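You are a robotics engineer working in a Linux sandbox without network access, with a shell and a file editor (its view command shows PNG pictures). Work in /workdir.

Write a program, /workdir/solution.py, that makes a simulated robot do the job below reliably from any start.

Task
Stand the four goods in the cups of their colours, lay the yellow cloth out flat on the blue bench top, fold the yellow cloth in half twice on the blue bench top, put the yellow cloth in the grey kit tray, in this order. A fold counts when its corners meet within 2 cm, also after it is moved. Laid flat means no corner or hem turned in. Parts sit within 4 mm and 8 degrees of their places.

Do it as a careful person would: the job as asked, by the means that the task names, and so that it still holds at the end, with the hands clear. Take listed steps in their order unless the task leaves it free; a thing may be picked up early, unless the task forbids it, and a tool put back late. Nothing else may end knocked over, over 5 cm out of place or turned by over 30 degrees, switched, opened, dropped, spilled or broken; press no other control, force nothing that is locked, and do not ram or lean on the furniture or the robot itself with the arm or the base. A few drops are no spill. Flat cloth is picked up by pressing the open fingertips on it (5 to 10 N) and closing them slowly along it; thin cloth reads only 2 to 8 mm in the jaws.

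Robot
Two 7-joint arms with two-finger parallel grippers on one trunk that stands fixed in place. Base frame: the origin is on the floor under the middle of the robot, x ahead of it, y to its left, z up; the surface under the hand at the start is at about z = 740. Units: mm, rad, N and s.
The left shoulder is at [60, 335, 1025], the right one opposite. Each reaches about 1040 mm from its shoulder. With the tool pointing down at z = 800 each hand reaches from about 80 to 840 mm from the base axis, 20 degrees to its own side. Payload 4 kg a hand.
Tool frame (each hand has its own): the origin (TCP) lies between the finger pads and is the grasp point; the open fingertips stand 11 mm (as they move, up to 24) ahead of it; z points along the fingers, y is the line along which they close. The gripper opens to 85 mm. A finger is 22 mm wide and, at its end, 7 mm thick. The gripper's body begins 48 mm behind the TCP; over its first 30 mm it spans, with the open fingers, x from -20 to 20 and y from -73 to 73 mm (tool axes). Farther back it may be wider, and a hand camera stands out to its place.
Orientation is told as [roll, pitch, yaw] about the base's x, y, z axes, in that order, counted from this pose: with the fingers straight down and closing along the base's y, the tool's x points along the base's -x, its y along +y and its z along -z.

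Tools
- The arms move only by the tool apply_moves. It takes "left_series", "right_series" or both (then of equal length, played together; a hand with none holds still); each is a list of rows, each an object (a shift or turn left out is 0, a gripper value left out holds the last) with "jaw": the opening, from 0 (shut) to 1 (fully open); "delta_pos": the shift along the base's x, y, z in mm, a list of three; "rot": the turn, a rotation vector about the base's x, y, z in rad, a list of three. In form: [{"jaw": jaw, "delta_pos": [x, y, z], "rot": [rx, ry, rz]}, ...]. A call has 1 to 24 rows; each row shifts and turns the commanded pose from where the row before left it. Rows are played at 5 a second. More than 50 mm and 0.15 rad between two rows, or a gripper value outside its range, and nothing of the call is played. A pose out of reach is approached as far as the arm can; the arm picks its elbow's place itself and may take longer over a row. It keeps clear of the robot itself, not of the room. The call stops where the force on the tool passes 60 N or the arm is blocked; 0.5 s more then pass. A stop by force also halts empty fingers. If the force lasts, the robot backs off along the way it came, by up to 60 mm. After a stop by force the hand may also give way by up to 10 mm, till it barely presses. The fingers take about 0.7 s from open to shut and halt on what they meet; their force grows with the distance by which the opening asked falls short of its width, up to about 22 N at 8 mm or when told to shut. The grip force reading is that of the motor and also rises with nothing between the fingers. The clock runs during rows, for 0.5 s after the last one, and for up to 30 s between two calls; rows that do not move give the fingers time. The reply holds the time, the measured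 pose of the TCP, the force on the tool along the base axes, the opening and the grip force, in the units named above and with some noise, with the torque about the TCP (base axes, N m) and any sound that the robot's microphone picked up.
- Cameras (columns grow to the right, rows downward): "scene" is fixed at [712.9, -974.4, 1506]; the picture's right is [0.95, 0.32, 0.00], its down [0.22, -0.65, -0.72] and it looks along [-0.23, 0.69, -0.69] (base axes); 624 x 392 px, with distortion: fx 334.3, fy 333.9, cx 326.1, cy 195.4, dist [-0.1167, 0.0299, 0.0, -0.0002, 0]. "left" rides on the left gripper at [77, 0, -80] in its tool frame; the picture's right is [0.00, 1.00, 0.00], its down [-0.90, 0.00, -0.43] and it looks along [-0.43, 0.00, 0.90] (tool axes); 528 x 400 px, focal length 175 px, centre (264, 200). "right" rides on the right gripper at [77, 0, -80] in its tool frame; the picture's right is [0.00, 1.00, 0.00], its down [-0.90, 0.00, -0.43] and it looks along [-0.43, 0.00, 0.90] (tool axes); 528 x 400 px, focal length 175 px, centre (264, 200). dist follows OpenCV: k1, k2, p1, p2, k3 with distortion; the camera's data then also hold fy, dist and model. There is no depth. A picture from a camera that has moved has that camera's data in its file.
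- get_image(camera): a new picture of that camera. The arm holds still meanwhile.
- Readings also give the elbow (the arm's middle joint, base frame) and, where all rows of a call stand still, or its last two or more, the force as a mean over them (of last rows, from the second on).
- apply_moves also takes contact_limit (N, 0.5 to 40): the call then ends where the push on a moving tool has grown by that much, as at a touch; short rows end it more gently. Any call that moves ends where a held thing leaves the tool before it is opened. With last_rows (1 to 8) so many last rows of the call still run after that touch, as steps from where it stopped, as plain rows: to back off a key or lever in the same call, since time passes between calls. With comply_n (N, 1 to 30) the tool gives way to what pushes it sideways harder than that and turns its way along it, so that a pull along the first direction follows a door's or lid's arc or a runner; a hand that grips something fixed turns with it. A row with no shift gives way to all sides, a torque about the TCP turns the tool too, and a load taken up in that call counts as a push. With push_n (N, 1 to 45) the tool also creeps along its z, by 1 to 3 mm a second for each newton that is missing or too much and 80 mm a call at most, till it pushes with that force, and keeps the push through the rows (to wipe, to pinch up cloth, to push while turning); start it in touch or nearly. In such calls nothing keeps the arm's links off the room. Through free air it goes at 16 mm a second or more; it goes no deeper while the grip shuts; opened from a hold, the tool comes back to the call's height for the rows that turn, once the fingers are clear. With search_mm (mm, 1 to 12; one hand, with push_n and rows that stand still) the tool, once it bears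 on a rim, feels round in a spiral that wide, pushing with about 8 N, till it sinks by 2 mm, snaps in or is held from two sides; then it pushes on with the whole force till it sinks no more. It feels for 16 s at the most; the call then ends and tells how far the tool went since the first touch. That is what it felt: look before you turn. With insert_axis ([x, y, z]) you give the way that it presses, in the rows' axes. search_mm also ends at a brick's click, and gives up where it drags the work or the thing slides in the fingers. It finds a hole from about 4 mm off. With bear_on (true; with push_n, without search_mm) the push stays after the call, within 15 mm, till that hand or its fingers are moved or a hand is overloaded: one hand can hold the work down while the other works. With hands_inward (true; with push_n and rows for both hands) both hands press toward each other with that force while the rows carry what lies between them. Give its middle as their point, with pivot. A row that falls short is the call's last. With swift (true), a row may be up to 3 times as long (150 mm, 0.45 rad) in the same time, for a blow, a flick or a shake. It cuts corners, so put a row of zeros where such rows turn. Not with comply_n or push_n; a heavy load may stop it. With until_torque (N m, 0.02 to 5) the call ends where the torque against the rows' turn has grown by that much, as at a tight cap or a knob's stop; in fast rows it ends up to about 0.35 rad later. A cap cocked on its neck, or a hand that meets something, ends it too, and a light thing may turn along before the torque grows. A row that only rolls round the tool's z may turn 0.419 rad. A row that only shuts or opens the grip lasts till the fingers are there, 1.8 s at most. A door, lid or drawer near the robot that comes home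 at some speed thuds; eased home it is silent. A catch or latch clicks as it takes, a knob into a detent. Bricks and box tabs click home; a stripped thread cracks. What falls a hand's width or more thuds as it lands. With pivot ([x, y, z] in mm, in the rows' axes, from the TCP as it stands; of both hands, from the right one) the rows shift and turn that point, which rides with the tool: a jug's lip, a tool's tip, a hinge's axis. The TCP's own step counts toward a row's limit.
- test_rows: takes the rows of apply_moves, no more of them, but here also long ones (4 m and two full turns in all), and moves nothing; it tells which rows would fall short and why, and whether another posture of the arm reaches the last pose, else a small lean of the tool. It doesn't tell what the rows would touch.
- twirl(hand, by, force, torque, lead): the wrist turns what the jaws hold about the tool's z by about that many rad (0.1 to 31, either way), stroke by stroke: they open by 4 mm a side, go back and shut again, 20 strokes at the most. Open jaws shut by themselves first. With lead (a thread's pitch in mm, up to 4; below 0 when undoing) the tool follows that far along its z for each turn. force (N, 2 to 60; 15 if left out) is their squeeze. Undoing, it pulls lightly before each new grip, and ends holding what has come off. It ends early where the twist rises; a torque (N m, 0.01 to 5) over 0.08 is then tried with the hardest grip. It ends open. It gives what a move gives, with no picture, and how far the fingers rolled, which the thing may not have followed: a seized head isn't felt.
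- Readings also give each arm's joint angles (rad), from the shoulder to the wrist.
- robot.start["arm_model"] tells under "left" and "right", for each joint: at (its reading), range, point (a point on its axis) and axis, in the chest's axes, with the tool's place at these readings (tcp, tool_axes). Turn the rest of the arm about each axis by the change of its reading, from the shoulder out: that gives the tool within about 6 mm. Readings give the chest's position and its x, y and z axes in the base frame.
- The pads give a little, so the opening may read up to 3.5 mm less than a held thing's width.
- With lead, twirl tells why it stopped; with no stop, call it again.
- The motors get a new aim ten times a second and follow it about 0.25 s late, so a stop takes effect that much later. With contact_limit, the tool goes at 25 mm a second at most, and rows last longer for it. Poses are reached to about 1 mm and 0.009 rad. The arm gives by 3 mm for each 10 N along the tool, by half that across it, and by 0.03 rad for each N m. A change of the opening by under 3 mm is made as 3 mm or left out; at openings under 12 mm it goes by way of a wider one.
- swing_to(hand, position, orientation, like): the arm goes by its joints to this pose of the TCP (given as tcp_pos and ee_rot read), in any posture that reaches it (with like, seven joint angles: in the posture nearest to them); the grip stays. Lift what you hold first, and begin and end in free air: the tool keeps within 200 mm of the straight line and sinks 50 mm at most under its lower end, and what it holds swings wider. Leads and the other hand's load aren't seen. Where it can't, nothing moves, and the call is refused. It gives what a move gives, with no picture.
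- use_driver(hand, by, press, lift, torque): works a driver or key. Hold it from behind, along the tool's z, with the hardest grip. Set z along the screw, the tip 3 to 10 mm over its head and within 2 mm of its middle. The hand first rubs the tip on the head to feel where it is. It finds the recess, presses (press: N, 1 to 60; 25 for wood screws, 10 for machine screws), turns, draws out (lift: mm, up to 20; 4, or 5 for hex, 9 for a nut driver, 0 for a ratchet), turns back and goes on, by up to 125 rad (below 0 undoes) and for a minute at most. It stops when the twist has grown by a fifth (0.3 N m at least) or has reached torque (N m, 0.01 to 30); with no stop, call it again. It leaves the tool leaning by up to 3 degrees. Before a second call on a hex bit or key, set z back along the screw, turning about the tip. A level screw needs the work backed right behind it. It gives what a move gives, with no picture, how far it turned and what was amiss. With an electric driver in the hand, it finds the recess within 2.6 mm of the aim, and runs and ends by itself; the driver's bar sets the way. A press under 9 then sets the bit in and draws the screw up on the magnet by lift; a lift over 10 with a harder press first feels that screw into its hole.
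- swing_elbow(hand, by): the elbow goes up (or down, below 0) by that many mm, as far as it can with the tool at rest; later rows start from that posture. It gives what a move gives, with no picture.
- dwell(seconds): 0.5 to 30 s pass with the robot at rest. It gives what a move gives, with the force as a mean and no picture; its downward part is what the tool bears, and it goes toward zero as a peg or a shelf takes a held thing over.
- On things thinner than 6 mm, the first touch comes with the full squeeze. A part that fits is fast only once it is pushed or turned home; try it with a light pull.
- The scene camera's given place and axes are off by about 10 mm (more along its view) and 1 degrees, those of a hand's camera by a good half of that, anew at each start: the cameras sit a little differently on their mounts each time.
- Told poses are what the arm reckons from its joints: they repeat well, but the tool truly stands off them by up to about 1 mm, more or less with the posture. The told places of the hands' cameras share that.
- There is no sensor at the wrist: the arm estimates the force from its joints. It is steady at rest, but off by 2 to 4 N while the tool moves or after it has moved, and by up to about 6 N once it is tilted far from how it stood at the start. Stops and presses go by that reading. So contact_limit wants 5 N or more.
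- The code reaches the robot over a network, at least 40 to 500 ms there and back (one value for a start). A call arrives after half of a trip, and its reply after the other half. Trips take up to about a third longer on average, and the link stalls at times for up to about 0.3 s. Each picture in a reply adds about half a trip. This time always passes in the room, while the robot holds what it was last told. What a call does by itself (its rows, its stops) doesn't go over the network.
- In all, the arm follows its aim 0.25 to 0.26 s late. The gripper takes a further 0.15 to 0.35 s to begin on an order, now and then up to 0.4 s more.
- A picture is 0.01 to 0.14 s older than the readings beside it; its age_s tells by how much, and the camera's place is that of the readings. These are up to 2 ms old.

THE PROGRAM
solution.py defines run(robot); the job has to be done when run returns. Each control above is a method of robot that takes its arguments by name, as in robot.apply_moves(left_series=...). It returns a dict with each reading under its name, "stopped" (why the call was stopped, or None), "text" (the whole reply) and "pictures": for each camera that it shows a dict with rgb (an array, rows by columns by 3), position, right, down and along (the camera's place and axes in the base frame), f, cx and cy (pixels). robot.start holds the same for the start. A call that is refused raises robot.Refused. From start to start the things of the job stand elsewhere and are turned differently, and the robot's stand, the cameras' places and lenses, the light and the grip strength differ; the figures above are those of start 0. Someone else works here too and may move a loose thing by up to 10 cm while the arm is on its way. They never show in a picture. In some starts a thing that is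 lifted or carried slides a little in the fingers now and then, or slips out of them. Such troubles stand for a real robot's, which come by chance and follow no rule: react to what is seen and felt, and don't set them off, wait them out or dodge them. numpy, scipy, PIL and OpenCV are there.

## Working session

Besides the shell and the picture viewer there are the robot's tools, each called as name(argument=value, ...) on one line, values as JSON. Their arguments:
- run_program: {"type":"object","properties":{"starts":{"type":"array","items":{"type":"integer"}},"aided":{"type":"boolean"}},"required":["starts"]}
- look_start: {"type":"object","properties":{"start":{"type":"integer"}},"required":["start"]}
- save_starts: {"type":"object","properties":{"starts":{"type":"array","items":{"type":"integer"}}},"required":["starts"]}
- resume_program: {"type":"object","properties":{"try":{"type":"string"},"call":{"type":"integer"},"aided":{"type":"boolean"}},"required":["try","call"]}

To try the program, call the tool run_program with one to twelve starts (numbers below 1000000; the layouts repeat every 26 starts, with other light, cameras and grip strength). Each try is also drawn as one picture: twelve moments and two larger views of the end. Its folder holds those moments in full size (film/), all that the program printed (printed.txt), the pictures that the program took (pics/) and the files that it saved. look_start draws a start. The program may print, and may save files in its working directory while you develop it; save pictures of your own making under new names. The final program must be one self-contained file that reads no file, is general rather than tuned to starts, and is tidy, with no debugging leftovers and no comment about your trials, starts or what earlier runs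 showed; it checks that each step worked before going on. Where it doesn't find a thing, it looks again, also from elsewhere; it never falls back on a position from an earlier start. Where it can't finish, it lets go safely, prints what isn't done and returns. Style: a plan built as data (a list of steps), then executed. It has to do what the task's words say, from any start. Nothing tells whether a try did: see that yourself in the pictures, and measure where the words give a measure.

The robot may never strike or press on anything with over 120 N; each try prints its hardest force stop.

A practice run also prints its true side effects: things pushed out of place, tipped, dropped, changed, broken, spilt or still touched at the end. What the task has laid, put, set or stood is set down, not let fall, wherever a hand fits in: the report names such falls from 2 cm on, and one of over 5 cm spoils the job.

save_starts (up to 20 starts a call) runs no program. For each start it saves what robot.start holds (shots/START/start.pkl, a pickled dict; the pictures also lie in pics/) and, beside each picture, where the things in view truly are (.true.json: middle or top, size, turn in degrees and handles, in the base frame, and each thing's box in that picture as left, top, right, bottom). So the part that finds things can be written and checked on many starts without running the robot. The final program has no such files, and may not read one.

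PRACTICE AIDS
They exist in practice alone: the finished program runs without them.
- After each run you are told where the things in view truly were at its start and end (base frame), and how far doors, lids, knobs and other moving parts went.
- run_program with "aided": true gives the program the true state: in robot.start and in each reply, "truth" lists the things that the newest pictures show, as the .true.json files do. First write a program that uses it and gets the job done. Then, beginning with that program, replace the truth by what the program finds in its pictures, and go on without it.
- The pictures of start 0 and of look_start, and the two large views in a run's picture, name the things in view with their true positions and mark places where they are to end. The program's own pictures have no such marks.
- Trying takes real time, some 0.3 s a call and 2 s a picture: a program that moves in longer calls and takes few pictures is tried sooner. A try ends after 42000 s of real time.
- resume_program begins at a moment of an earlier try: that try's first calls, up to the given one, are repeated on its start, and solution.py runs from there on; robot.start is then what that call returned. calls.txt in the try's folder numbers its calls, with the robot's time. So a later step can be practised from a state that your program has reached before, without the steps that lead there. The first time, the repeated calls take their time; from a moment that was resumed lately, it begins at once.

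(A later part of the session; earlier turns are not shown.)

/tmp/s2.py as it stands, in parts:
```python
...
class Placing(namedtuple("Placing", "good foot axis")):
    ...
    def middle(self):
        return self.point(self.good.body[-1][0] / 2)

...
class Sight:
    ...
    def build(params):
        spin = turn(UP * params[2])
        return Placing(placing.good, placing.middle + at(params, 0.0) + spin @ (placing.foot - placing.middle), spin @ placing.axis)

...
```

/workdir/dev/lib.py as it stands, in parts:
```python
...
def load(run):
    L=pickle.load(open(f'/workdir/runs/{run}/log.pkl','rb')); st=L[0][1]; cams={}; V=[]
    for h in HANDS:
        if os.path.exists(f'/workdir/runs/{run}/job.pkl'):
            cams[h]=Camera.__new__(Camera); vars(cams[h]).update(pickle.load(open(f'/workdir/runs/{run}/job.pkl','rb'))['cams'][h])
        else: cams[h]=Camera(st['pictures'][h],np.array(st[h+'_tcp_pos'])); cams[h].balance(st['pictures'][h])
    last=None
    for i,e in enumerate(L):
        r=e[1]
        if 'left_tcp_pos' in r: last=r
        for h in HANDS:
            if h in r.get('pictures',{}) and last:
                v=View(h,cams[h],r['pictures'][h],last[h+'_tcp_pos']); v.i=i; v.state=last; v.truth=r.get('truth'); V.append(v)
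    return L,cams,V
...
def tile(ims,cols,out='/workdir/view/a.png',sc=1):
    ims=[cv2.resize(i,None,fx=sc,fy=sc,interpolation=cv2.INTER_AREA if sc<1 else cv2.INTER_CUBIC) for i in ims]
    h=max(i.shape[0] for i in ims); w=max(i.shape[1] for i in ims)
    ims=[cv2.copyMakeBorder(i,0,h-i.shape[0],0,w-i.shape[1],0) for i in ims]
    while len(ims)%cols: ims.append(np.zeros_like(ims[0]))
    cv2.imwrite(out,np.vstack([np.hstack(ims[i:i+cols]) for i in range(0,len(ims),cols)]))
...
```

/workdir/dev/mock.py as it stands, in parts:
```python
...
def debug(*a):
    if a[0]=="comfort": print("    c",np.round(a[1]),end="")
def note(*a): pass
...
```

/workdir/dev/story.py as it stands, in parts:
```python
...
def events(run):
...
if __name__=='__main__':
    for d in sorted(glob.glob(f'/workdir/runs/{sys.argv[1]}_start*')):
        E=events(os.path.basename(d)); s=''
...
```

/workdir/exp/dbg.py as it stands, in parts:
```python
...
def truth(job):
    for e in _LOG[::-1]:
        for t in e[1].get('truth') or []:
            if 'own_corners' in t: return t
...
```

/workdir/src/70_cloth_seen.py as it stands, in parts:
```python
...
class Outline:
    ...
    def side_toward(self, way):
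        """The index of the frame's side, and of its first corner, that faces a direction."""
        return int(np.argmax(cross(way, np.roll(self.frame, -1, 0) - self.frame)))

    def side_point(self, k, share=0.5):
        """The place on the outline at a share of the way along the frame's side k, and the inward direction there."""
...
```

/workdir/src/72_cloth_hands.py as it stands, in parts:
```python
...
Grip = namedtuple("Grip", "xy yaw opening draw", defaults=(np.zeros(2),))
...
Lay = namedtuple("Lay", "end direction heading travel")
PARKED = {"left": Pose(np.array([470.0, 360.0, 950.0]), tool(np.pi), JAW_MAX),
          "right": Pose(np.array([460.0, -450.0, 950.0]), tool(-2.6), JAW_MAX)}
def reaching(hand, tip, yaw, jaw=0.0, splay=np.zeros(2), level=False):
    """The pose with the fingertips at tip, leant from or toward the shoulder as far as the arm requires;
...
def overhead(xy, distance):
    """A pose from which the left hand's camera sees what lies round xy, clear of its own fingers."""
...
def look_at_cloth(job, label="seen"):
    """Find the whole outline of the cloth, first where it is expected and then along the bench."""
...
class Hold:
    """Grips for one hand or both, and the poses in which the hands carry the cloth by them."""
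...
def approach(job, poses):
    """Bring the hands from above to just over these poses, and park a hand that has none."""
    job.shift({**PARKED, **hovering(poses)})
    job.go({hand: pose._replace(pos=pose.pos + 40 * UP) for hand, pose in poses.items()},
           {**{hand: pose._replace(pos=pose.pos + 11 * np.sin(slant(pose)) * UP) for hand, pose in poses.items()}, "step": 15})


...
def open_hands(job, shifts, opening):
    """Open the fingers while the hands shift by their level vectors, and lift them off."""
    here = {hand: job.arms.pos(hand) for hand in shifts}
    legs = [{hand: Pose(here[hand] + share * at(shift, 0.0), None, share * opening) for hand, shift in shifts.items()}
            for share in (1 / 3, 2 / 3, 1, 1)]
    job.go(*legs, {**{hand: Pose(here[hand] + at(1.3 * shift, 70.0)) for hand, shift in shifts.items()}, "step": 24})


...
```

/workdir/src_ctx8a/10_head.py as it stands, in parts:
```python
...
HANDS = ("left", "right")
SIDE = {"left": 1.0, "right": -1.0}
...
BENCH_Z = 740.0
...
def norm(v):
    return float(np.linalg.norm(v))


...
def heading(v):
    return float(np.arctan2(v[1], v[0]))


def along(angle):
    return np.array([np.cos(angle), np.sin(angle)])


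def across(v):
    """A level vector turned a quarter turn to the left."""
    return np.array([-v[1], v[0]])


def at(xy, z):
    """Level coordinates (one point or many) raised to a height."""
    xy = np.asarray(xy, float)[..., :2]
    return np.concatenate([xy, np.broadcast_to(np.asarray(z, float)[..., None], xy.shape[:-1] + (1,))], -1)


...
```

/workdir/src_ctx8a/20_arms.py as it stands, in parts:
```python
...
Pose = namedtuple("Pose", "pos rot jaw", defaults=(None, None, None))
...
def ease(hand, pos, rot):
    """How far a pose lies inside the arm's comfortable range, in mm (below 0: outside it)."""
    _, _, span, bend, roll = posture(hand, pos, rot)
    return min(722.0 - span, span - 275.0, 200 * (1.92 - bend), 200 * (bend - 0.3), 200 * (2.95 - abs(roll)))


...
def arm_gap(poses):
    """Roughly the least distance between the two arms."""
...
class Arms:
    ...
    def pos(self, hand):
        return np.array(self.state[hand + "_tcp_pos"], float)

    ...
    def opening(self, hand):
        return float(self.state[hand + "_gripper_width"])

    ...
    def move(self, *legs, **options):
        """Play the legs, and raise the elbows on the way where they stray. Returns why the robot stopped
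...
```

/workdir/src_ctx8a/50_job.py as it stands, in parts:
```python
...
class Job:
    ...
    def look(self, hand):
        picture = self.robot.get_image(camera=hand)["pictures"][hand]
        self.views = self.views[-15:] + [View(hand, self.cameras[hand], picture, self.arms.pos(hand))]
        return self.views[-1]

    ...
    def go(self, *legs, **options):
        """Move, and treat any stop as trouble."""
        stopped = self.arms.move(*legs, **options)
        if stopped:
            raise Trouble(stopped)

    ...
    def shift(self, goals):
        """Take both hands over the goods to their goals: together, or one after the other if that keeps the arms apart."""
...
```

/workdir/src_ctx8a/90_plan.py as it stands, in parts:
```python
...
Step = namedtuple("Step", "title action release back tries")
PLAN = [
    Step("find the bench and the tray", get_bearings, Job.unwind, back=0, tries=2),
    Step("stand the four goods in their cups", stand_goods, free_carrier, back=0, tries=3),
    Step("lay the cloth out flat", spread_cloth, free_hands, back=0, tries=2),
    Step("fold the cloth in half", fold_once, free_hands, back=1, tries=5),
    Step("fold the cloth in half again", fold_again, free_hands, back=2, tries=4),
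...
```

View /workdir/view/a.png

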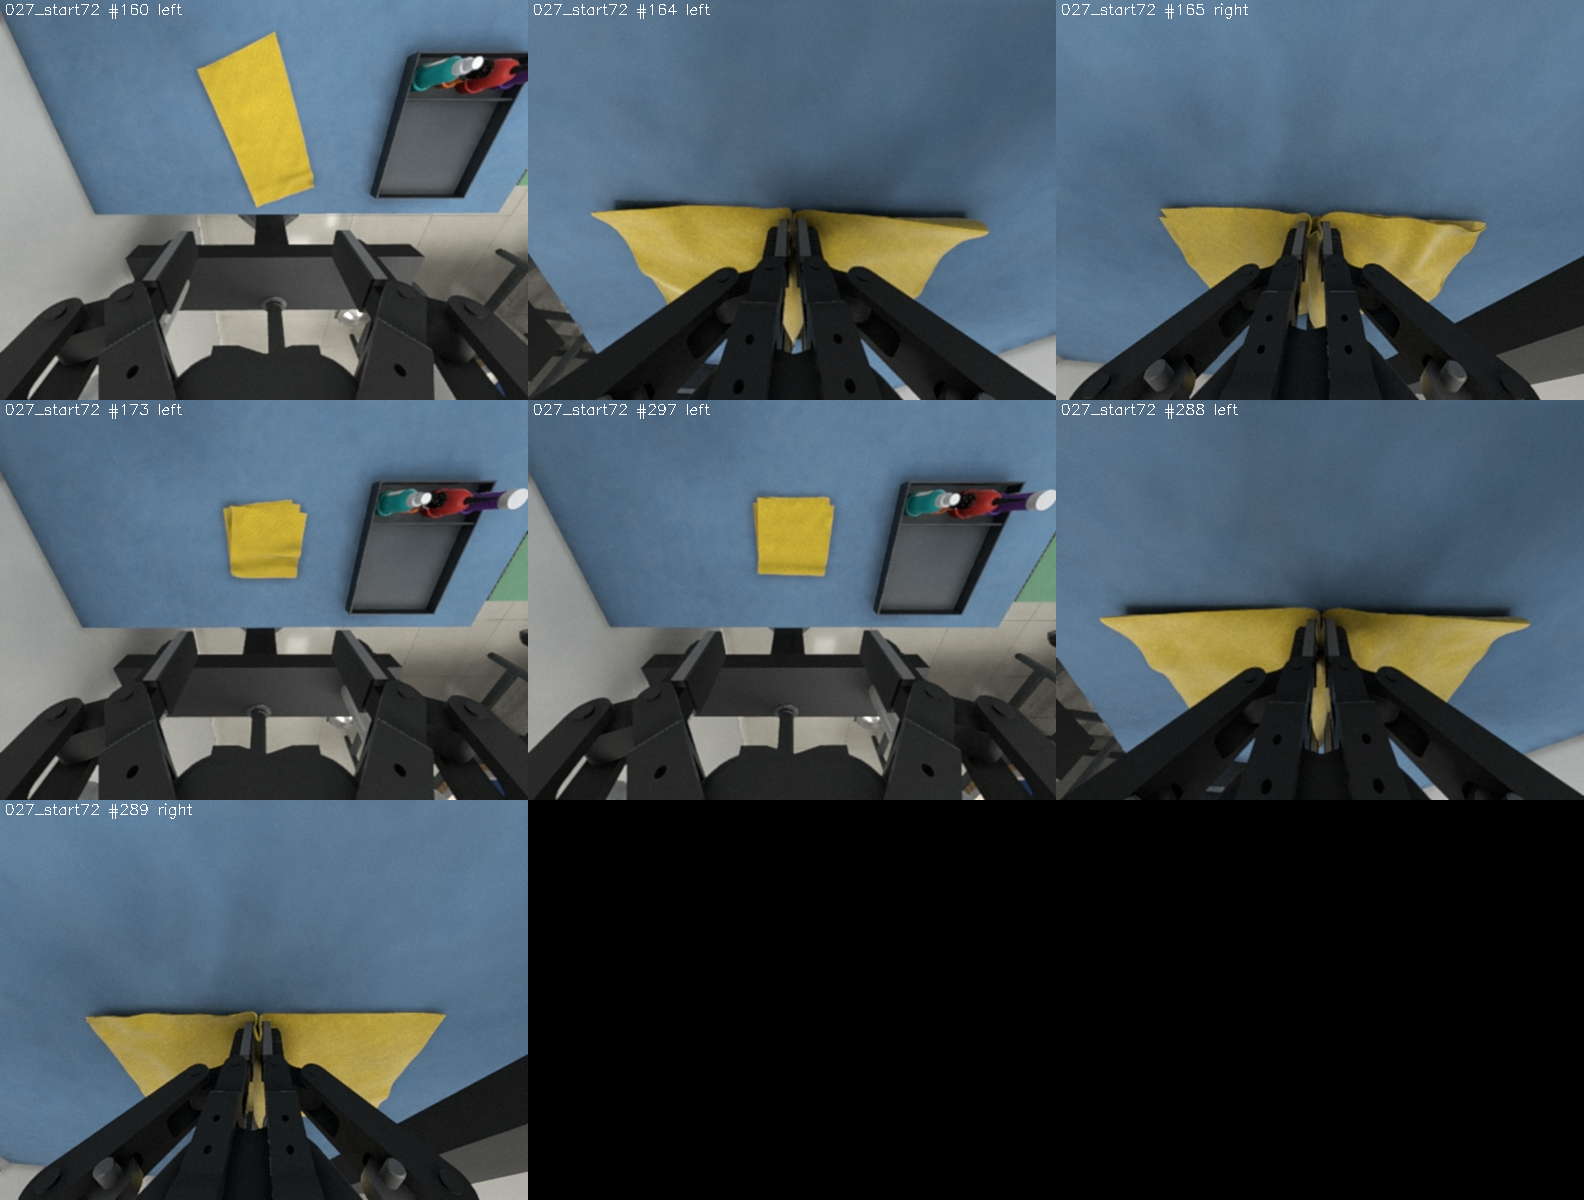

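```bash
cd /workdir
cat src/20_arms.py src/50_job.py; cat dev/mkstate.py dev/hook.py dev/build.sh; grep -m1 -H "folded call" runs/027_start*/dbg.txt | cut -c1-50
```

```text
# ---------------------------------------------------------------- arms

FINGERS_DOWN = np.diag([-1.0, 1.0, -1.0])
JAW_MAX = 85.0
UPPER_ARM, FOREARM, WRIST_TO_TCP = 421.0, 314.0, 309.5
SHOULDER = {hand: np.array([60.0, 335.0 * SIDE[hand], 1025.0]) for hand in HANDS}

Pose = namedtuple("Pose", "pos rot jaw", defaults=(None, None, None))
Posture = namedtuple("Posture", "elbow wrist span bend roll")


def fingertip(opening):
    """How far the fingertips stand ahead of the TCP; they swing forward as they shut."""
    return np.sqrt(57.5 ** 2 - (opening / 2 - 5.5) ** 2) - 33.0


def tool(yaw, pitch=0.0, lean=(0.0, 0.0)):
    """Tool axes: pitched about the closing line, turned by yaw, then leant so that the fingers
    point toward the level vector lean, by its length."""
    return turn([lean[1], -lean[0], 0.0]) @ turn(UP * yaw) @ turn([0.0, pitch, 0.0]) @ FINGERS_DOWN


def yaw_of(rot):
    return heading(rot[:, 1]) - np.pi / 2


def posture(hand, pos, rot):
    """Roughly how the arm stands at a pose, with the elbow up."""
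    wrist = pos - WRIST_TO_TCP * rot[:, 2] - SHOULDER[hand]
    span = min(norm(wrist), UPPER_ARM + FOREARM - 1.0)
    out = unit(wrist)
    ahead = (span ** 2 + UPPER_ARM ** 2 - FOREARM ** 2) / (2 * span)
    elbow = ahead * out + np.sqrt(max(UPPER_ARM ** 2 - ahead ** 2, 0.0)) * unit(UP - out * out[2])
    forearm = unit(span * out - elbow)
    hinge = unit(np.cross(forearm, rot[:, 2]))
    roll = np.arctan2(-SIDE[hand] * hinge @ rot[:, 0], -hinge @ rot[:, 1])
    bend = np.arccos(np.clip(forearm @ rot[:, 2], -1, 1))
    return Posture(SHOULDER[hand] + elbow, SHOULDER[hand] + wrist, norm(wrist), float(bend), float(roll))


def ease(hand, pos, rot):
    """How far a pose lies inside the arm's comfortable range, in mm (below 0: outside it)."""
    _, _, span, bend, roll = posture(hand, pos, rot)
    return min(722.0 - span, span - 275.0, 200 * (1.92 - bend), 200 * (bend - 0.3), 200 * (2.95 - abs(roll)))


def roll_room(hand, poses):
    """Like ease, for the wrist's roll on the way through several poses."""
    return 200 * (2.95 - np.abs(np.unwrap([posture(hand, pose.pos, pose.rot).roll for pose in poses])).max())


def arm_gap(poses):
    """Roughly the least distance between the two arms."""
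    balls = []
    for hand, pose in poses.items():
        elbow, wrist = posture(hand, pose.pos, pose.rot)[:2]
        middles = np.r_[np.linspace(pose.pos - 60 * pose.rot[:, 2], wrist, 7), np.linspace(wrist, elbow, 8),
                        pose.pos + np.array([[75.0, 0, -87], [62, 0, -150]]) @ pose.rot.T]
        balls.append((middles, np.r_[60, 60, 60, 62, 66, 70, 70, [60] * 8, 36, 45]))
    (a, radii_a), (b, radii_b) = balls
    return float((np.linalg.norm(a[:, None] - b, axis=2) - radii_a[:, None] - radii_b).min())


def drawn_in(hand, pose):
    """The pose moved level toward the shoulder as far as the arm's length requires."""
    wrist = pose.pos - WRIST_TO_TCP * pose.rot[:, 2] - SHOULDER[hand]
    excess = norm(wrist[:2]) - np.sqrt(max(728.0 ** 2 - wrist[2] ** 2, 0.0))
    return pose._replace(pos=pose.pos - max(excess, 0.0) * unit(at(wrist, 0.0)))


class Chain:
    """One arm's joints. It follows a path with the least joint motion, so its elbow wanders."""

    def __init__(self, model, chest):
        self.at, self.ranges, self.points, self.axes, self.tcp = (np.array(model[key], float)
                                                                  for key in ("at", "range", "point", "axis", "tcp"))
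        self.chest = np.array(chest, float)

    def frames(self, joints):
        """A point on each joint's axis, these axes, and the TCP."""
        rot, shift, points, axes = np.eye(3), self.chest, [], []
        for point, axis, own in zip(self.points, self.axes, turn(self.axes * (joints - self.at)[:, None])):
            points.append(rot @ point + shift)
            axes.append(rot @ axis)
            rot = rot @ own
            shift = points[-1] - rot @ point
        return np.array(points), np.array(axes), rot @ self.tcp + shift

    def after(self, joints, row):
        """The joints after a row."""
        for _ in range(3):
            points, axes, tcp = self.frames(joints)
            jacobian = np.c_[np.cross(axes, tcp - points) / 1000, axes]
            twist = np.r_[np.divide(row["delta_pos"], 1000), row["rot"]] / 3
            joints = joints + jacobian @ np.linalg.solve(jacobian.T @ jacobian + 1e-5 * np.eye(6), twist)
        return joints

    def strays(self, joints, wall):
        """Whether the elbow should be brought back to its highest place: near the side wall or a joint's end,
        or when it has swung far, the hand is in free air and the upper arm would not then stand upright."""
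        points, _, tcp = self.frames(joints)
        elbow, out = points[3] - points[1], unit(points[5] - points[1])
        aside = elbow - (elbow @ out) * out
        top = unit(UP - out * out[2])
        highest, swivel = elbow - aside + norm(aside) * top, np.arccos(np.clip(unit(aside) @ top, -1, 1))
        if points[3][1] > wall - 85 and elbow[1] > highest[1] + 20:
            return True
        if np.abs(self.ranges - joints[:, None]).min() < 0.1 and swivel > 0.15:
            return True
        return swivel > 0.35 and norm(aside) > 90 and tcp[2] > BENCH_Z + 85 and highest[:2] @ unit(out[:2]) > 110


class Arms:
    """Moves the hands along straight legs between absolute poses and keeps the latest readings."""

    def __init__(self, robot):
        self.robot = robot
        self.state = robot.start
        self.chains = {hand: Chain(self.state["arm_model"][hand], self.state["chest position"]) for hand in HANDS}
        self.side_wall, self.cramped = np.inf, set()

    def pos(self, hand):
        return np.array(self.state[hand + "_tcp_pos"], float)

    def rot(self, hand):
        return Rotation.from_euler("xyz", self.state[hand + "_ee_rot"]).as_matrix() @ FINGERS_DOWN

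    def opening(self, hand):
        return float(self.state[hand + "_gripper_width"])

    def tip(self, hand):
        return self.pos(hand) + self.rot(hand)[:, 2] * fingertip(self.opening(hand))

    def force(self, hand):
        return np.array(self.state.get(hand + "_mean force", self.state[hand + "_contact_force"]), float)

    def call(self, control, **arguments):
        try:
            self.state = getattr(self.robot, control)(**arguments)
        except self.robot.Refused as refusal:
            raise Trouble(f"{control} was refused: {refusal}") from refusal
        return self.state

    @staticmethod
    def _turns(hand, start, goal, joint):
        """Split a change of orientation into a roll about the tool's axis, taken the way round that
        the last joint allows from its present angle, and a tilt."""
        tilt = np.cross(start.rot[:, 2], goal.rot[:, 2])
        tilt = unit(tilt) * np.arctan2(norm(tilt), start.rot[:, 2] @ goal.rot[:, 2])
        rest = start.rot.T @ turn(-tilt) @ goal.rot
        roll = np.arctan2(rest[1, 0], rest[0, 0])
        if abs(roll) > 0.7:
            change = posture(hand, goal.pos, goal.rot).roll - joint
            roll += 2 * np.pi * np.round((SIDE[hand] * change - roll) / (2 * np.pi))
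        return roll, tilt

    def trace(self, legs):
        """The poses, row by row, of legs given as dicts: hand -> Pose, 'step' (mm a row), 'rows' (at least)."""
        hands = [hand for hand in HANDS if any(hand in leg for leg in legs)]
        path = {hand: [Pose(self.pos(hand), self.rot(hand))] for hand in hands}
        joints = {hand: self.state[hand + "_joint angles"][6] for hand in hands}
        for leg in legs:
            count, changes = leg.get("rows", 1), {}
            for hand in hands:
                start, goal = path[hand][-1], leg.get(hand, Pose())
                goal = Pose(start.pos if goal.pos is None else np.asarray(goal.pos, float),
                            start.rot if goal.rot is None else goal.rot, goal.jaw)
                roll, tilt = self._turns(hand, start, goal, joints[hand])
                joints[hand] += SIDE[hand] * roll
                changes[hand] = start, goal, roll, tilt
                count = max(count, int(np.ceil(norm(goal.pos - start.pos) / leg.get("step", 48.0))),
                            int(np.ceil(np.hypot(roll, norm(tilt)) / 0.145)))
            for count in itertools.count(count):
                rows = {hand: [drawn_in(hand, Pose(start.pos + share * (goal.pos - start.pos),
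                                                   turn(share * tilt) @ start.rot @ turn(UP * share * roll), goal.jaw))
                               for share in np.arange(1, count + 1) / count]
                        for hand, (start, goal, roll, tilt) in changes.items()}
                if all(norm(a.pos - b.pos) < 49.5 for h in hands for a, b in zip(path[h][-1:] + rows[h], rows[h])):
                    break
            for hand in hands:
                path[hand] += rows[hand]
        return path

    def _steady_rows(self, hand, rows, least):
        """How many of the rows, and at least so many, can be played before the elbow strays."""
        joints = np.array(self.state[hand + "_joint angles"], float)
        for count, row in enumerate(rows):
            if count >= least and self.chains[hand].strays(joints, self.side_wall):
                return count
            joints = self.chains[hand].after(joints, row)
        return len(rows)

    def move(self, *legs, **options):
        """Play the legs, and raise the elbows on the way where they stray. Returns why the robot stopped
        or fell short, or None."""
        series = {}
        for hand, poses in self.trace(legs).items():
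            rows = series[hand] = []
            for before, after in zip(poses, poses[1:]):
                rows.append({"delta_pos": (after.pos - before.pos).tolist(),
                             "rot": Rotation.from_matrix(after.rot @ before.rot.T).as_rotvec().tolist()})
                if after.jaw is not None:
                    rows[-1]["jaw"] = float(np.clip(after.jaw / JAW_MAX, 0.0, 1.0))
        least = dict.fromkeys(series, 24 if options else 1)
        while total := len(next(iter(series.values()))):
            size = int(np.ceil(total / np.ceil(total / 24)))
            steady = {hand: self._steady_rows(hand, rows[:size], least[hand]) for hand, rows in series.items()}
            count = min(steady.values())
            reply = self.call("apply_moves", **{hand + "_series": rows[:count] for hand, rows in series.items()}, **options)
            short = [key for key in reply if "out of reach" in key]
            self.cramped |= {key.split()[0] for key in short}
            if reply["stopped"] or short:
                return reply["stopped"] or short[0]
            for hand in series:
                if steady[hand] < min(size, count + 3):
                    if self.call("swing_elbow", hand=hand, by=200.0)["stopped"]:
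                        return self.state["stopped"]
                    least[hand] = 2 if norm(np.subtract(self.state[hand + "_elbow"], reply[hand + "_elbow"])) > 10 else 8
                series[hand] = series[hand][count:]
        return None
# ---------------------------------------------------------------- what the robot knows, and looking around

def hand_boxes(opening):
    """The hand as boxes in tool axes: their middles and half sizes."""
    tip, half = fingertip(opening), opening / 2
    spans = [((-20, 20), (-max(half + 31, 58), max(half + 31, 58)), (-78, -48)),    # body
             ((-42, 42), (-62, 62), (-105, -78)),
             ((-62, 46), (-46, 46), (-330, -105)),                                # wrist
             ((35, 108), (-16, 16), (-112, -62)),                                 # camera
             ((35, 95), (-48, 48), (-180, -120))]
    for s in (-1, 1):
        spans += [((-11, 11), sorted((s * half, s * (half + 9))), (tip - 22, tip)),
                  ((-13, 13), sorted((s * half, s * (half + 17))), (tip - 42, tip - 22)),
                  ((-20, 20), sorted((s * half, s * (half + 31))), (-48, tip - 42))]
    spans = np.array(spans, float)
    return spans.mean(2), (spans[..., 1] - spans[..., 0]) / 2


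def hand_corners(pose):
    middles, halves = hand_boxes(pose.jaw)
    signs = np.array(list(itertools.product((-1, 1), repeat=3)))
    return pose.pos + (middles[:, None] + halves[:, None] * signs).reshape(-1, 3) @ pose.rot.T


def hand_gap(pose, points, boxes=slice(None)):
    """The least distance from the hand to any of the points."""
    if not len(points):
        return 99.0
    middles, halves = hand_boxes(pose.jaw)
    over = np.abs(((points - pose.pos) @ pose.rot)[:, None] - middles[boxes]) - halves[boxes]
    return float((np.linalg.norm(np.maximum(over, 0), axis=2) + np.minimum(over.max(2), 0)).min())


TRAVEL_Z = BENCH_Z + 135  # fingertips at this height pass over every good


def above(pose, z=TRAVEL_Z):
    """The pose raised until the lowest part of the hand is at z."""
    return pose._replace(pos=pose.pos + UP * (z - hand_corners(pose)[:, 2].min()))


class Job:
    """The robot together with all that it has found out."""

    def __init__(self, robot):
        self.robot, self.arms = robot, Arms(robot)
        self.cameras, self.views = {}, []
        for hand in HANDS:
            picture = robot.start["pictures"][hand]
            self.cameras[hand] = Camera(picture, self.arms.pos(hand))
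            self.cameras[hand].balance(picture)
            self.views.append(View(hand, self.cameras[hand], picture, self.arms.pos(hand)))
        self.bench = self.tray = None
        self.goods, self.seated, self.lost, self.load = {}, set(), set(), None
        self.heap = np.zeros((0, 3))
        self.cloth = self.crease = None      # the cloth's outline, and the side of it that is its last fold
        self.cloth_place = np.array([500.0, 200.0])
        self.missed_folds = 0

    def look(self, hand):
        picture = self.robot.get_image(camera=hand)["pictures"][hand]
        self.views = self.views[-15:] + [View(hand, self.cameras[hand], picture, self.arms.pos(hand))]
        return self.views[-1]

    def pose(self, hand):
        return Pose(self.arms.pos(hand), self.arms.rot(hand), self.arms.opening(hand))

    def go(self, *legs, **options):
        """Move, and treat any stop as trouble."""
        stopped = self.arms.move(*legs, **options)
        if stopped:
            raise Trouble(stopped)

    def rise(self, hand):
        """A leg straight up to where the hand passes over all goods, if it is not there yet."""
        here = self.pose(hand)
        return {hand: Pose(at(here.pos, max(here.pos[2], above(here).pos[2])))}

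    def travel(self, hand, goal):
        """Legs that take the empty hand over everything to a pose above the goods."""
        start = self.rise(hand)[hand].pos
        path = self.arms.trace([{hand: Pose(start)}, {hand: goal}])[hand]
        lowest = min(hand_corners(pose._replace(jaw=goal.jaw))[:, 2].min() for pose in path if pose.pos[2] > start[2] - 1 or pose.jaw is not None)
        extra = UP * max(0.0, TRAVEL_Z - 5 - lowest)
        return [{hand: Pose(start + extra)}, {hand: goal._replace(pos=goal.pos + extra)}, {hand: goal}]

    def shift(self, goals):
        """Take both hands over the goods to their goals: together, or one after the other if that keeps the arms apart."""
        def gap(legs):
            path = self.arms.trace(legs)
            return min(15.0, *(arm_gap(dict(zip(HANDS, poses))) for poses in zip(path["left"][1:], path["right"][1:])))

        rise = {**self.rise("left"), **self.rise("right")}
        orders = [[goals]] + [[{hand: goals[hand]} for hand in order] for order in itertools.permutations(HANDS)]
        self.go(*max(([rise] + legs for legs in orders), key=gap), {})

    def unwind(self):
        """Lift each empty hand whose arm has fallen short of a pose, and swing that arm back to how it stood at first."""
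        start = self.robot.start
        for hand in sorted(self.arms.cramped):
            self.arms.move({hand: Pose(at(self.arms.pos(hand), max(self.arms.pos(hand)[2], TRAVEL_Z + 80)))})
            if self.arms.pos(hand)[2] > TRAVEL_Z + 60:
                with contextlib.suppress(Trouble):
                    self.arms.call("swing_to", hand=hand, position=list(start[hand + "_tcp_pos"]),
                                   orientation=list(start[hand + "_ee_rot"]), like=list(start[hand + "_joint angles"]))
        self.arms.cramped.clear()

    def look_from(self, hand, pose):
        self.go(*self.travel(hand, pose), {})
        return self.look(hand)

    def wall_gap(self, pose):
        """The least distance from the hand to the walls behind and left of the bench."""
        return float(self.bench.margins(hand_corners(pose))[:, [1, 3]].min())

    def obstacles(self, without=None):
        """Points on the tray and on the goods."""
        ahead, left = (np.linspace(-half, half, int(half / 4)) for half in TRAY_HALF)
        rim = [self.tray.point(u, v) for u in ahead for v in left[[0, -1]]]
        rim += [self.tray.point(u, v) for u in (ahead[0], CUP_ROW - 35, ahead[-1]) for v in left]
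        cups = [self.tray.cup(colour) + (radius + 2) * circle(16) for colour, (_, radius) in CUPS.items()]
        goods = [placing.cloud() for colour, placing in self.goods.items() if colour != without]
        return np.concatenate([at(rim, TRAY_RIM_Z), at(np.concatenate(cups), CUP_RIM_Z)] + goods)

    def resting(self, hand):
        """A pose high up at the hand's own side, out of the other hand's way."""
        y = min(self.bench.left - 190, 340.0) if hand == "left" else -400.0
        return Pose(np.array([400.0, y, 1080.0]), tool(SIDE[hand] * 1.2), JAW_MAX)


def viewpoint(hand, xy, z, yaw, pitch=0.0):
    """A pose from which the hand's camera has xy well in view, drawn in until the arm reaches it."""
    rot = tool(yaw, pitch)
    pos = at(xy, z) + at(along(yaw), 0.0) * (77 - (z + 80 - BENCH_Z) * np.tan(0.36 - pitch))
    for _ in range(60):
        if ease(hand, pos, rot) > 0:
            break
        outward = unit(at(pos - SHOULDER[hand], 0.0))
        pos = pos + 10 * outward * (1 if norm((pos - SHOULDER[hand])[:2]) < 450 else -1)
    return Pose(pos, rot, JAW_MAX)


def facing(hand, xy, twist):
    """The yaw that points away from the hand's shoulder toward xy, twisted the way that its wrist turns."""
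    return heading(xy - SHOULDER[hand][:2]) + SIDE[hand] * twist


def bench_tour(job, height=1020.0):
    """Pictures from above that together cover the bench."""
    bench = job.bench
    for hand, y in (("right", bench.right + 250), ("right", bench.right + 500), ("left", bench.left - 280)):
        for x in (bench.near + 180, bench.far - 150):
            xy = np.array([x, y])
            other = HANDS[hand == "left"]
            job.go({hand: Pose(at(job.arms.pos(hand), max(job.arms.pos(hand)[2], TRAVEL_Z + 40)))},
                   {hand: viewpoint(hand, xy, height, facing(hand, xy, 0.5)), other: job.resting(other)}, {})
            yield job.look(hand)


def trace_heap(views, bench):
    """Points that are yellow in every picture that shows them."""
    grid = np.stack(np.meshgrid(np.arange(bench.near, bench.far, 12.0), np.arange(bench.right, bench.left, 12.0),
                                BENCH_Z + np.array([8.0, 30, 50, 70])), -1).reshape(-1, 3)
    yellow, bare = np.zeros(len(grid)), np.zeros(len(grid))
    for view in views:
        pixels = view.project(grid)
        yellow += view.inside(pixels) * sample(view.mask("yellow"), pixels)
        bare += view.inside(pixels) * sample(view.mask("blue"), pixels)
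    return grid[(yellow > 1.5) & (bare < 0.5)]


def get_bearings(job):
    """Look at the cups and the bench's edges from several poses, and calibrate both cameras on them."""
    job.bench = rough_bench(job.views)
    job.arms.side_wall = job.bench.left
    found = next(filter(None, map(spot_cups, itertools.chain(job.views[-1:], bench_tour(job)))), None)
    if not found:
        raise Trouble("the tray's cups were not found")
    job.tray = found[0]
    for _ in range(3):
        cups = job.tray.point(CUP_ROW, 0)
        end = np.array([(job.bench.near + job.bench.far) / 2 - 60, job.bench.left - 230])
        views = []
        for z, twist, pitch in ((1000, 0.25, 0.0), (880, 0.25, 0.25), (880, 1.6, 0.1), (880, 3.1, 0.1)):
            left = Pose(at([np.clip(end[0], 420, 600), min(end[1], 330)], z + 15), tool(twist + 0.4 * (twist < 3), 0.0), JAW_MAX)
            job.go({"right": viewpoint("right", cups, z, facing("right", cups, twist), pitch), "left": left}, {})
            views += [job.look(hand) for hand in HANDS]
        job.bench, job.tray, agreement = calibrate(views, job.cameras)
        if agreement > 0.85:
            job.arms.side_wall = job.bench.left
            job.heap = trace_heap(views, job.bench)
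            if len(job.heap):
                job.cloth_place = job.heap[:, :2].mean(0)
            return
    raise Trouble("the cameras could not be calibrated")
# usage: mkstate.py RUN... -> exp/state.py (job state for resume_program; chosen by matching the wrist camera's lens)
import sys; sys.path.insert(0,'/workdir/dev'); from lib import *
S=[]
for run in sys.argv[1:]:
    L,cams,V,b,t=loadc(run)
    v=[v for v in V if v.hand=='right'][-1] if any(v.hand=='right' for v in V) else None
    tr=[thing(v.truth,'kit tray') for v in V if thing(v.truth,'kit tray')]
    if tr: t=Tray(tr[-1]['centre'][0],tr[-1]['centre'][1],np.radians(tr[-1]['yaw']+90))
    S.append(dict(run=run,cams={h:{k:np.asarray(x).tolist() for k,x in vars(c).items()} for h,c in cams.items()},bench=list(map(float,b)),tray=list(map(float,t))))
open('/workdir/exp/state.py','w').write(f'_STATES = {S!r}\n'+'''
def _resume(self, robot):
    self.robot, self.arms, self.views = robot, Arms(robot), []
    if 'left_tcp_pos' not in robot.start: self.arms.call('dwell', seconds=0.5)
    def gap(s):
        return sum(norm(Camera(pics[h], self.arms.pos(h)).mount - s['cams'][h]['mount']) for h in pics)
    pics = {h: robot.get_image(camera=h)['pictures'][h] for h in HANDS} if len(_STATES) > 1 else {}
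    s = min(_STATES, key=gap); note('state of', s['run'], [round(gap(s), 2) for s in _STATES])
    self.cameras = {}
    for h in HANDS:
        self.cameras[h] = Camera.__new__(Camera); vars(self.cameras[h]).update({k: np.array(x, np.float32 if k == 'gain' else float) for k, x in s['cams'][h].items()})
    self.bench, self.tray = Bench(*s['bench']), Tray(*s['tray'])
    self.goods, self.seated, self.lost, self.heap = {}, set(GOODS), set(), np.zeros((0, 3))
    set_tray(self, self.tray)
    for k, x in globals().get('_EXTRA', {}).items(): setattr(self, k, x)
Job.__init__ = _resume
''')
# ======== dev only
import pickle as _pk, time as _tm, traceback as _tb
np.set_printoptions(precision=2, suppress=True, linewidth=220)
_f = open('dbg.txt', 'w'); _LOG = []
def _fmt(x):
    if isinstance(x, (float, np.floating)): return '%.2f' % x
    if isinstance(x, (Tray, Bench)): return str(np.array(x))
    return str(x)
def debug(*a): print('   ', *map(_fmt, a), file=_f, flush=True)
def note(*a): print('##', *map(_fmt, a), file=_f, flush=True)
class _Rec:
    def __init__(s, r): s._r = r; s.start = r.start; s.Refused = r.Refused; _LOG.append(('start', r.start, {}))
    def __getattr__(s, n):
        def f(**k):
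            t = _tm.time(); r = getattr(s._r, n)(**k); _LOG.append((n, r, k))
            o = {a: b for a, b in k.items() if 'series' not in a}
            if 'left_tcp_pos' in r:
                hs = [h for h in HANDS if h + '_series' in k or k.get('hand') == h]
                print(len(_LOG) - 1, 't%.1f' % r['t'], n if n != 'apply_moves' else 'mv%d' % len(k[hs[0] + '_series']), o or '',
                      *['%s%s w%.1f F%s e%d' % (h[0], np.round(r[h + '_tcp_pos']).astype(int).tolist(), r[h + '_gripper_width'], np.round(r[h + '_contact_force']).astype(int).tolist(), r[h + '_elbow'][1]) for h in hs],
                      r['stopped'] or '', *[f'{a}: {b}' for a, b in r.items() if 'reach' in a or 'sound' in a or 'heard' in a], file=_f, flush=True)
            else: print(len(_LOG) - 1, n, o, file=_f, flush=True)
            if r.get('t', 0) > globals().get('_LIMIT', 1e9): raise RuntimeError('dev time limit')
            return r
        return f
_run = run
_JOBS = []; _init0 = Job.__init__
def _init1(self, robot): _JOBS.append(self); _init0(self, robot)
Job.__init__ = _init1
def run(robot):
    t = _tm.time()
    try: _run(_Rec(robot))
    except Exception: print(_tb.format_exc(), file=_f, flush=True); print('CRASH')
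    finally:
        print('wall %.0f cpu %.0f' % (_tm.time() - t, _tm.process_time()), file=_f, flush=True)
        _pk.dump(_LOG, open('log.pkl', 'wb'))
        j = _JOBS[0]
        _pk.dump(dict(cams={h: vars(c) for h, c in j.cameras.items()}, bench=tuple(j.bench), tray=tuple(j.tray)), open('job.pkl', 'wb'))
#!/bin/bash
# usage: build.sh [extra files inserted before the hook]
cd /workdir; (for f in src/*.py "$@" dev/hook.py; do cat $f; echo; echo; done) > solution.py; python3 -m py_compile solution.py
runs/027_start64/dbg.txt:## folded call 274 [[694,
runs/027_start65/dbg.txt:## folded call 201 [[441,
runs/027_start66/dbg.txt:## folded call 194 [[450,
runs/027_start67/dbg.txt:## folded call 204 [[393,
runs/027_start69/dbg.txt:## folded call 334 [[384,
runs/027_start70/dbg.txt:## folded call 261 [[592,
runs/027_start71/dbg.txt:## folded call 232 [[781,
runs/027_start72/dbg.txt:## folded call 160 [[394,
runs/027_start73/dbg.txt:## folded call 143 [[782,
runs/027_start74/dbg.txt:## folded call 197 [[438,
runs/027_start75/dbg.txt:## folded call 129 [[597,
```

```bash
cd /workdir && cat > dev/t_pleat.py <<'E'
# zoom on the pleat at the open side of fold 2
import sys,re,glob; sys.path.insert(0,'/workdir/dev'); from lib import *
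from story import events
ims=[]
for d in sorted(glob.glob(f'/workdir/runs/{sys.argv[1]}_start*')):
    run=os.path.basename(d); E=events(run); L,cams,V=load(run)
    for i,e in enumerate(E):
        if e['label']!='folded' or 'grips' not in e or e['o'].spread>0.4: continue
        g=e['grips']; before=E[i-1]['c']; h=min(HANDS,key=lambda h:norm(np.array(g[h][:2])-before[:,:2].mean(0)))
        v=[v for v in V if E[i-1]['v'].i<v.i<e['v'].i and v.hand==h][0]
        im=cv2.resize(bgr(v)[190:270,204:324],None,fx=3.3,fy=3.3,interpolation=cv2.INTER_CUBIC)
        D=max(norm(a-b) for a,b in itertools.combinations(e['c'],2))
        cv2.putText(im,'%s w%d jaw%.1f err%.0f'%(run[9:],g[h][3],e['jaws'][HANDS.index(h)],D),(4,14),0,0.5,(255,255,255),1); ims.append(im)
tile(ims[:16],4)
E
python dev/t_pleat.py 027
```

```text
(no output)
```

View /workdir/view/a.png

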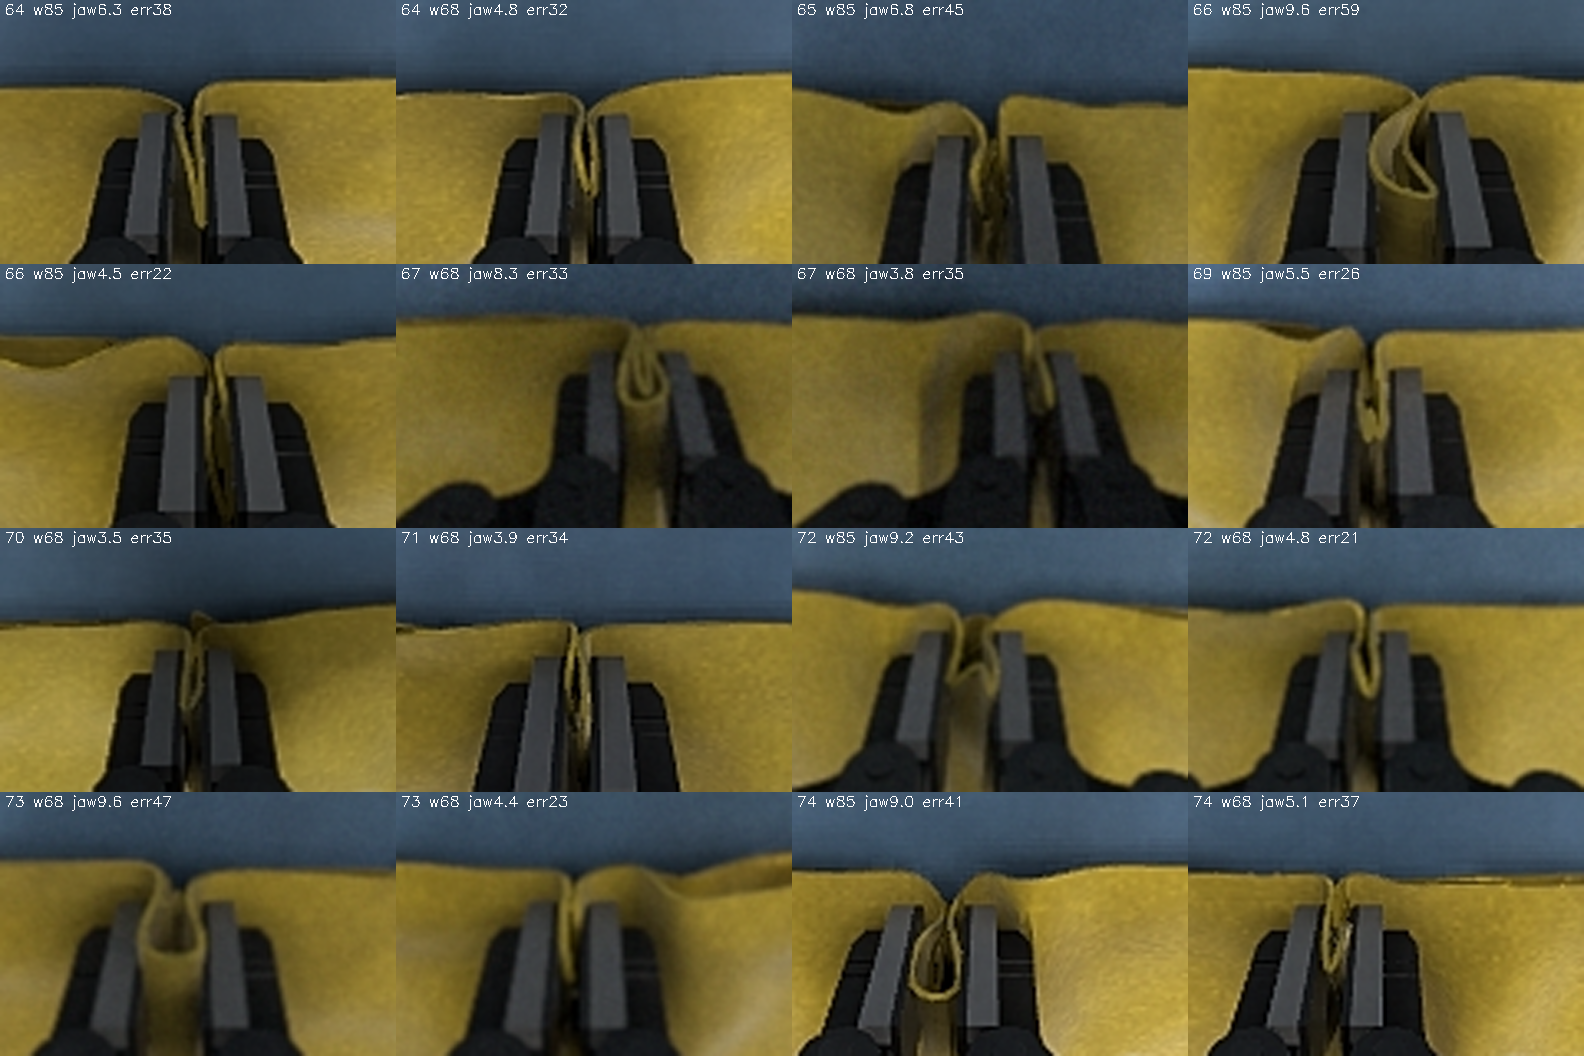

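```bash
cd /workdir && cp -r src src_ctx9a && python dev/mkstate.py 027_start72 && cat > exp/f2.py <<'E'
# fold 2 experiments from a once-folded cloth; V is set by exp/var.py
_EXTRA = dict(cloth_place=np.array([520.0, 40.0]), missed_folds=0, crease=None, load=None)
OUT = []
def corners(job): return np.array(truth(job)['own_corners'])
def stage(job, label, origin, d):
    c = corners(job)[job.order]
    OUT.append('%s %s' % (label, ' '.join('%.0f,%.0f,%.0f' % (-(p[:2] - origin) @ d, (p[:2] - origin) @ across(d), p[2] - 740) for p in c)))
def spread4(job):
    return max(norm(a - b) for a, b in itertools.combinations(corners(job), 2))
def prepare(job):
    look_at_cloth(job)
    o, c = job.cloth, corners(job)
    job.ko = o.side_toward(c[:, :2].mean(0) - o.middle)
    job.order = np.lexsort([-c[:, 2], c[:, 0] > o.middle[0]])     # near outer, near inner, far outer, far inner
    return o
def grav(job):
    o = prepare(job); arms = job.arms
    spec = {}
    for k, g in ((job.ko, V['open']), ((job.ko + 2) % 4, V['shut'])):
        point, inward = o.side_point(k)
        hand = 'left' if inward[1] < 0 else 'right'
        far = across(inward) * np.sign(across(inward)[0])
        point = point + g.get('allow', 0) / 2 * far
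        if g['kind'] == 'scoop':
            yaw = heading(far) + np.pi * g.get('flip', 1)
            grip = Grip(point + (g['bite'] - g['w'] / 2) * inward, yaw, g['w'], g['w'] / 2 * inward)
        else:
            grip = Grip(point + g['inset'] * inward, heading(inward), g['w'])
        spec[hand] = dict(g, grip=grip)
    hold = Hold({h: spec[h]['grip'] for h in HANDS})
    lay = Lay(np.array([506.0, -20.0]), np.array([-1.0, 0.0]), np.pi / 2, 250)
    def poses(middle, height, angle, tilt=0.0, wider=0.0, rise=1.0, level=False):
        return {h: reaching(h, at(middle + SIDE[h] * (hold.span + wider) / 2 * along(angle), BENCH_Z + height + rise * g.get('rise', 0)), g['grip'].yaw + angle - hold.heading, 0.0,
                            -SIDE[h] * g['splay'] * along(angle) - tilt * g.get('tilt', 0) * lay.direction, True) for h, g in spec.items()}
    opened = {h: reaching(h, at(g['grip'].xy, BENCH_Z + 5), g['grip'].yaw, g['w'], -SIDE[h] * g['splay'] * along(hold.heading), True) for h, g in spec.items()}
    debug('gap', arm_gap(opened), arm_gap(poses(hold.middle, 5, hold.heading)), [ease(h, p.pos, p.rot) for h, p in opened.items()])
    d0 = -far; stage(job, 'flat', hold.middle, d0)
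    approach(job, opened)
    push = V.get('push', 7.0)
    job.go({**{h: Pose() for h in HANDS}, 'rows': 2}, push_n=push)
    rows = int(np.ceil(max(g['w'] for g in spec.values()) / V.get('rate', 13)))
    shares = np.r_[np.linspace(0, 1, rows + 1)[1:], 1, 1]
    if arms.move(*({h: Pose(arms.pos(h) + s * at(g['grip'].draw, 0.0), None, (1 - s) * g['w']) for h, g in spec.items()} for s in shares), push_n=push):
        arms.move({**{h: Pose(jaw=0.0) for h in HANDS}, 'rows': 4}, push_n=push)
    stage(job, 'pinched %s' % [arms.opening(h) for h in HANDS], hold.middle, d0)
    for h in HANDS: job.look(h)
    length = V.get('length', 140); wider = V.get('wider', 0)
    start = lay.end - lay.travel * lay.direction
    legs = [{**poses(hold.middle, 50, hold.heading), 'step': 25}]
    for s in np.linspace(0, 1, 5)[1:]:
        legs.append({**poses(hold.middle + s ** 2 * (start - hold.middle), 50 + (length - 35) * min(1.5 * s, 1), hold.heading + s * (lay.heading - hold.heading), wider=s * wider), 'step': 40})
    job.go(*legs, {'rows': 4})
    stage(job, 'hung', start, lay.direction)
    for h in HANDS: job.look(h)
    knee = 0.7 * length; back = min(1.15 * knee, 0.62 * lay.travel); last = V.get('last', 9.0)
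    leg = lambda back, height, tilt, step=25, rise=1.0: {**poses(lay.end - back * lay.direction, height, lay.heading, tilt, wider, rise), 'step': step}
    job.go(leg(back, knee, 0.3), leg((back + 25) / 2, knee / 2 + 14, 0.7), leg(25, last + 14, 1.0), leg(0, last, 1.0, 15, V.get('endrise', 0)))
    stage(job, 'laid %s' % [arms.opening(h) for h in HANDS], lay.end, lay.direction)
    for h in HANDS: job.look(h)
    open_hands(job, {h: (SIDE[h] * 18 * along(lay.heading) if g['kind'] == 'scoop' else 28 * lay.direction) for h, g in spec.items()}, V.get('release', 40.0))
    job.go({h: Pose(arms.pos(h) + at(SIDE[h] * 50 * along(lay.heading), 50.0)) for h in HANDS})
    finish(job, lay.end - 55 * lay.direction, lay.end, lay.direction)
def finish(job, place, origin, d):
    job.cloth_place = place
    job.shift({'left': overhead(place, 260), 'right': PARKED['right']}); job.look('left')
    stage(job, 'free', origin, d); OUT.append('ERR %.0f' % spread4(job))
def experiment(job):
    try: globals()[V['method']](job)
    finally:
        for line in OUT: note('res', line)
PLAN[:] = [Step('experiment', experiment, free_hands, 0, 1)]
E
cat > dev/var.sh <<'E'
#!/bin/bash
# usage: var.sh "python dict" [extra files] : build an experiment
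cd /workdir; echo "V = $1; note_v = V" > exp/var.py; shift; dev/build.sh exp/dbg.py exp/state.py exp/var.py exp/f2.py "$@"
E
chmod +x dev/var.sh; dev/var.sh "dict(method='grav', open=dict(kind='scoop', bite=26, w=44, splay=0.07, rise=8, tilt=0.6), shut=dict(kind='pinch', inset=14, w=38, splay=0.25, tilt=0.3))"; grep -n "^160 \|^159 " runs/027_start72/dbg.txt | cut -c1-80; sed -n 158,164p runs/027_start72/calls.txt | cut -c1-100
```

```text
249:159 t345.3 mv14  l[481, 38, 1081] w85.2 F[1, -2, -1] e222 r[460, -450, 950] 
250:160 get_image {'camera': 'left'}
158 341.6 s apply_moves
159 345.3 s apply_moves
160 345.5 s get_image
161 349.8 s apply_moves
162 351.9 s apply_moves
163 357.4 s apply_moves
164 357.6 s get_image
```

resume_program(try="027_start72", call=159, aided=true)

```text
start 72: the program ran to its end; ended at 375 s after 18 calls; force stops 0; side effects: none; picture: runs/028_start72/film.png
truly, at the start (base frame, mm): teal spray bottle middle [552.0, -98.0, 794.0], turned 58.0 degrees; orange keyboard brush middle [649.0, -198.0, 779.0], turned 40.0 degrees; red air blower middle [716.0, -110.0, 796.0], turned -22.0 degrees; purple swab tube middle [446.0, -132.0, 786.0], turned 47.0 degrees; yellow cloth middle [496.0, 139.0, 764.0], its own corners [[451.0, 137.0, 741.0], [500.0, 55.0, 741.0], [439.0, 90.0, 762.0], [564.0, 252.0, 742.0]], 21% lying open; blue bench top top [605.0, -55.0, 740.0], turned -90.0 degrees; grey kit tray top [479.0, -345.0, 744.0], turned -90.0 degrees; grey kit tray middle [515.0, -345.0, 755.0], turned -90.0 degrees
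truly, at the end (base frame, mm): teal spray bottle middle [622.0, -265.0, 798.0], turned 38.0 degrees; orange keyboard brush middle [622.0, -317.0, 783.0], turned 28.0 degrees; red air blower middle [622.0, -370.0, 800.0], turned 117.0 degrees; purple swab tube middle [622.0, -426.0, 790.0], turned 10.0 degrees; yellow cloth middle [584.0, -1.0, 750.0], its own corners [[659.0, -44.0, 751.0], [700.0, 28.0, 741.0], [640.0, -107.0, 742.0], [610.0, -114.0, 746.0]], 31% lying open; blue bench top top [605.0, -55.0, 740.0], turned -90.0 degrees; grey kit tray top [479.0, -345.0, 744.0], turned -90.0 degrees; grey kit tray middle [515.0, -345.0, 755.0], turned -90.0 degrees; red scrap tray middle [585.0, -820.0, 754.0], turned -90.0 degrees
```

```bash
cd /workdir; cat > dev/res.sh <<'E'
#!/bin/bash
# usage: res.sh [N] : results of the last N experiment runs, and their pictures
cd /workdir; for d in $(ls -d runs/[0-9]*_start* | sort | tail -${1:-1}); do echo "== $(basename $d)"; grep -h "## res\|Could not\|Traceback\|Error\| gap " $d/dbg.txt | cut -c1-170 | sed 's/## res //'; done
E
cat > dev/pics.py <<'E'
# usage: pics.py cols scale RUN... : all pictures of these runs (first one skipped)
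import sys; sys.path.insert(0,'/workdir/dev'); from lib import *
ims=[]
for run in sys.argv[3:]:
    L=pickle.load(open(f'/workdir/runs/{run}/log.pkl','rb'))
    P=[(i,h,p) for i,e in enumerate(L[1:],1) for h,p in e[1].get('pictures',{}).items()]
    for i,h,p in P[1:]:
        im=np.ascontiguousarray(np.asarray(p['rgb'])[:,:,::-1]).astype('uint8'); cv2.putText(im,f'{run[:3]} #{i} {h}',(4,14),0,0.5,(255,255,255),1); ims.append(im)
tile(ims,int(sys.argv[1]),sc=float(sys.argv[2]))
E
chmod +x dev/res.sh; dev/res.sh; python dev/pics.py 4 0.75 028_start72
```

```text
== 028_start72
    gap 47.59 26.44 [106.09083117040483, 17.51905168719834]
flat -155,79,8 -158,77,1 159,87,4 156,83,1
pinched [3.6, 2.9] -151,68,8 -152,68,1 155,75,4 153,72,1
hung -36,82,34 -88,18,1 -1,106,45 -7,-29,1
laid [3.6, 2.9] 104,94,6 153,24,10 134,87,2 194,-48,1
free 104,94,6 153,24,11 134,87,2 194,-48,1
ERR 168
```

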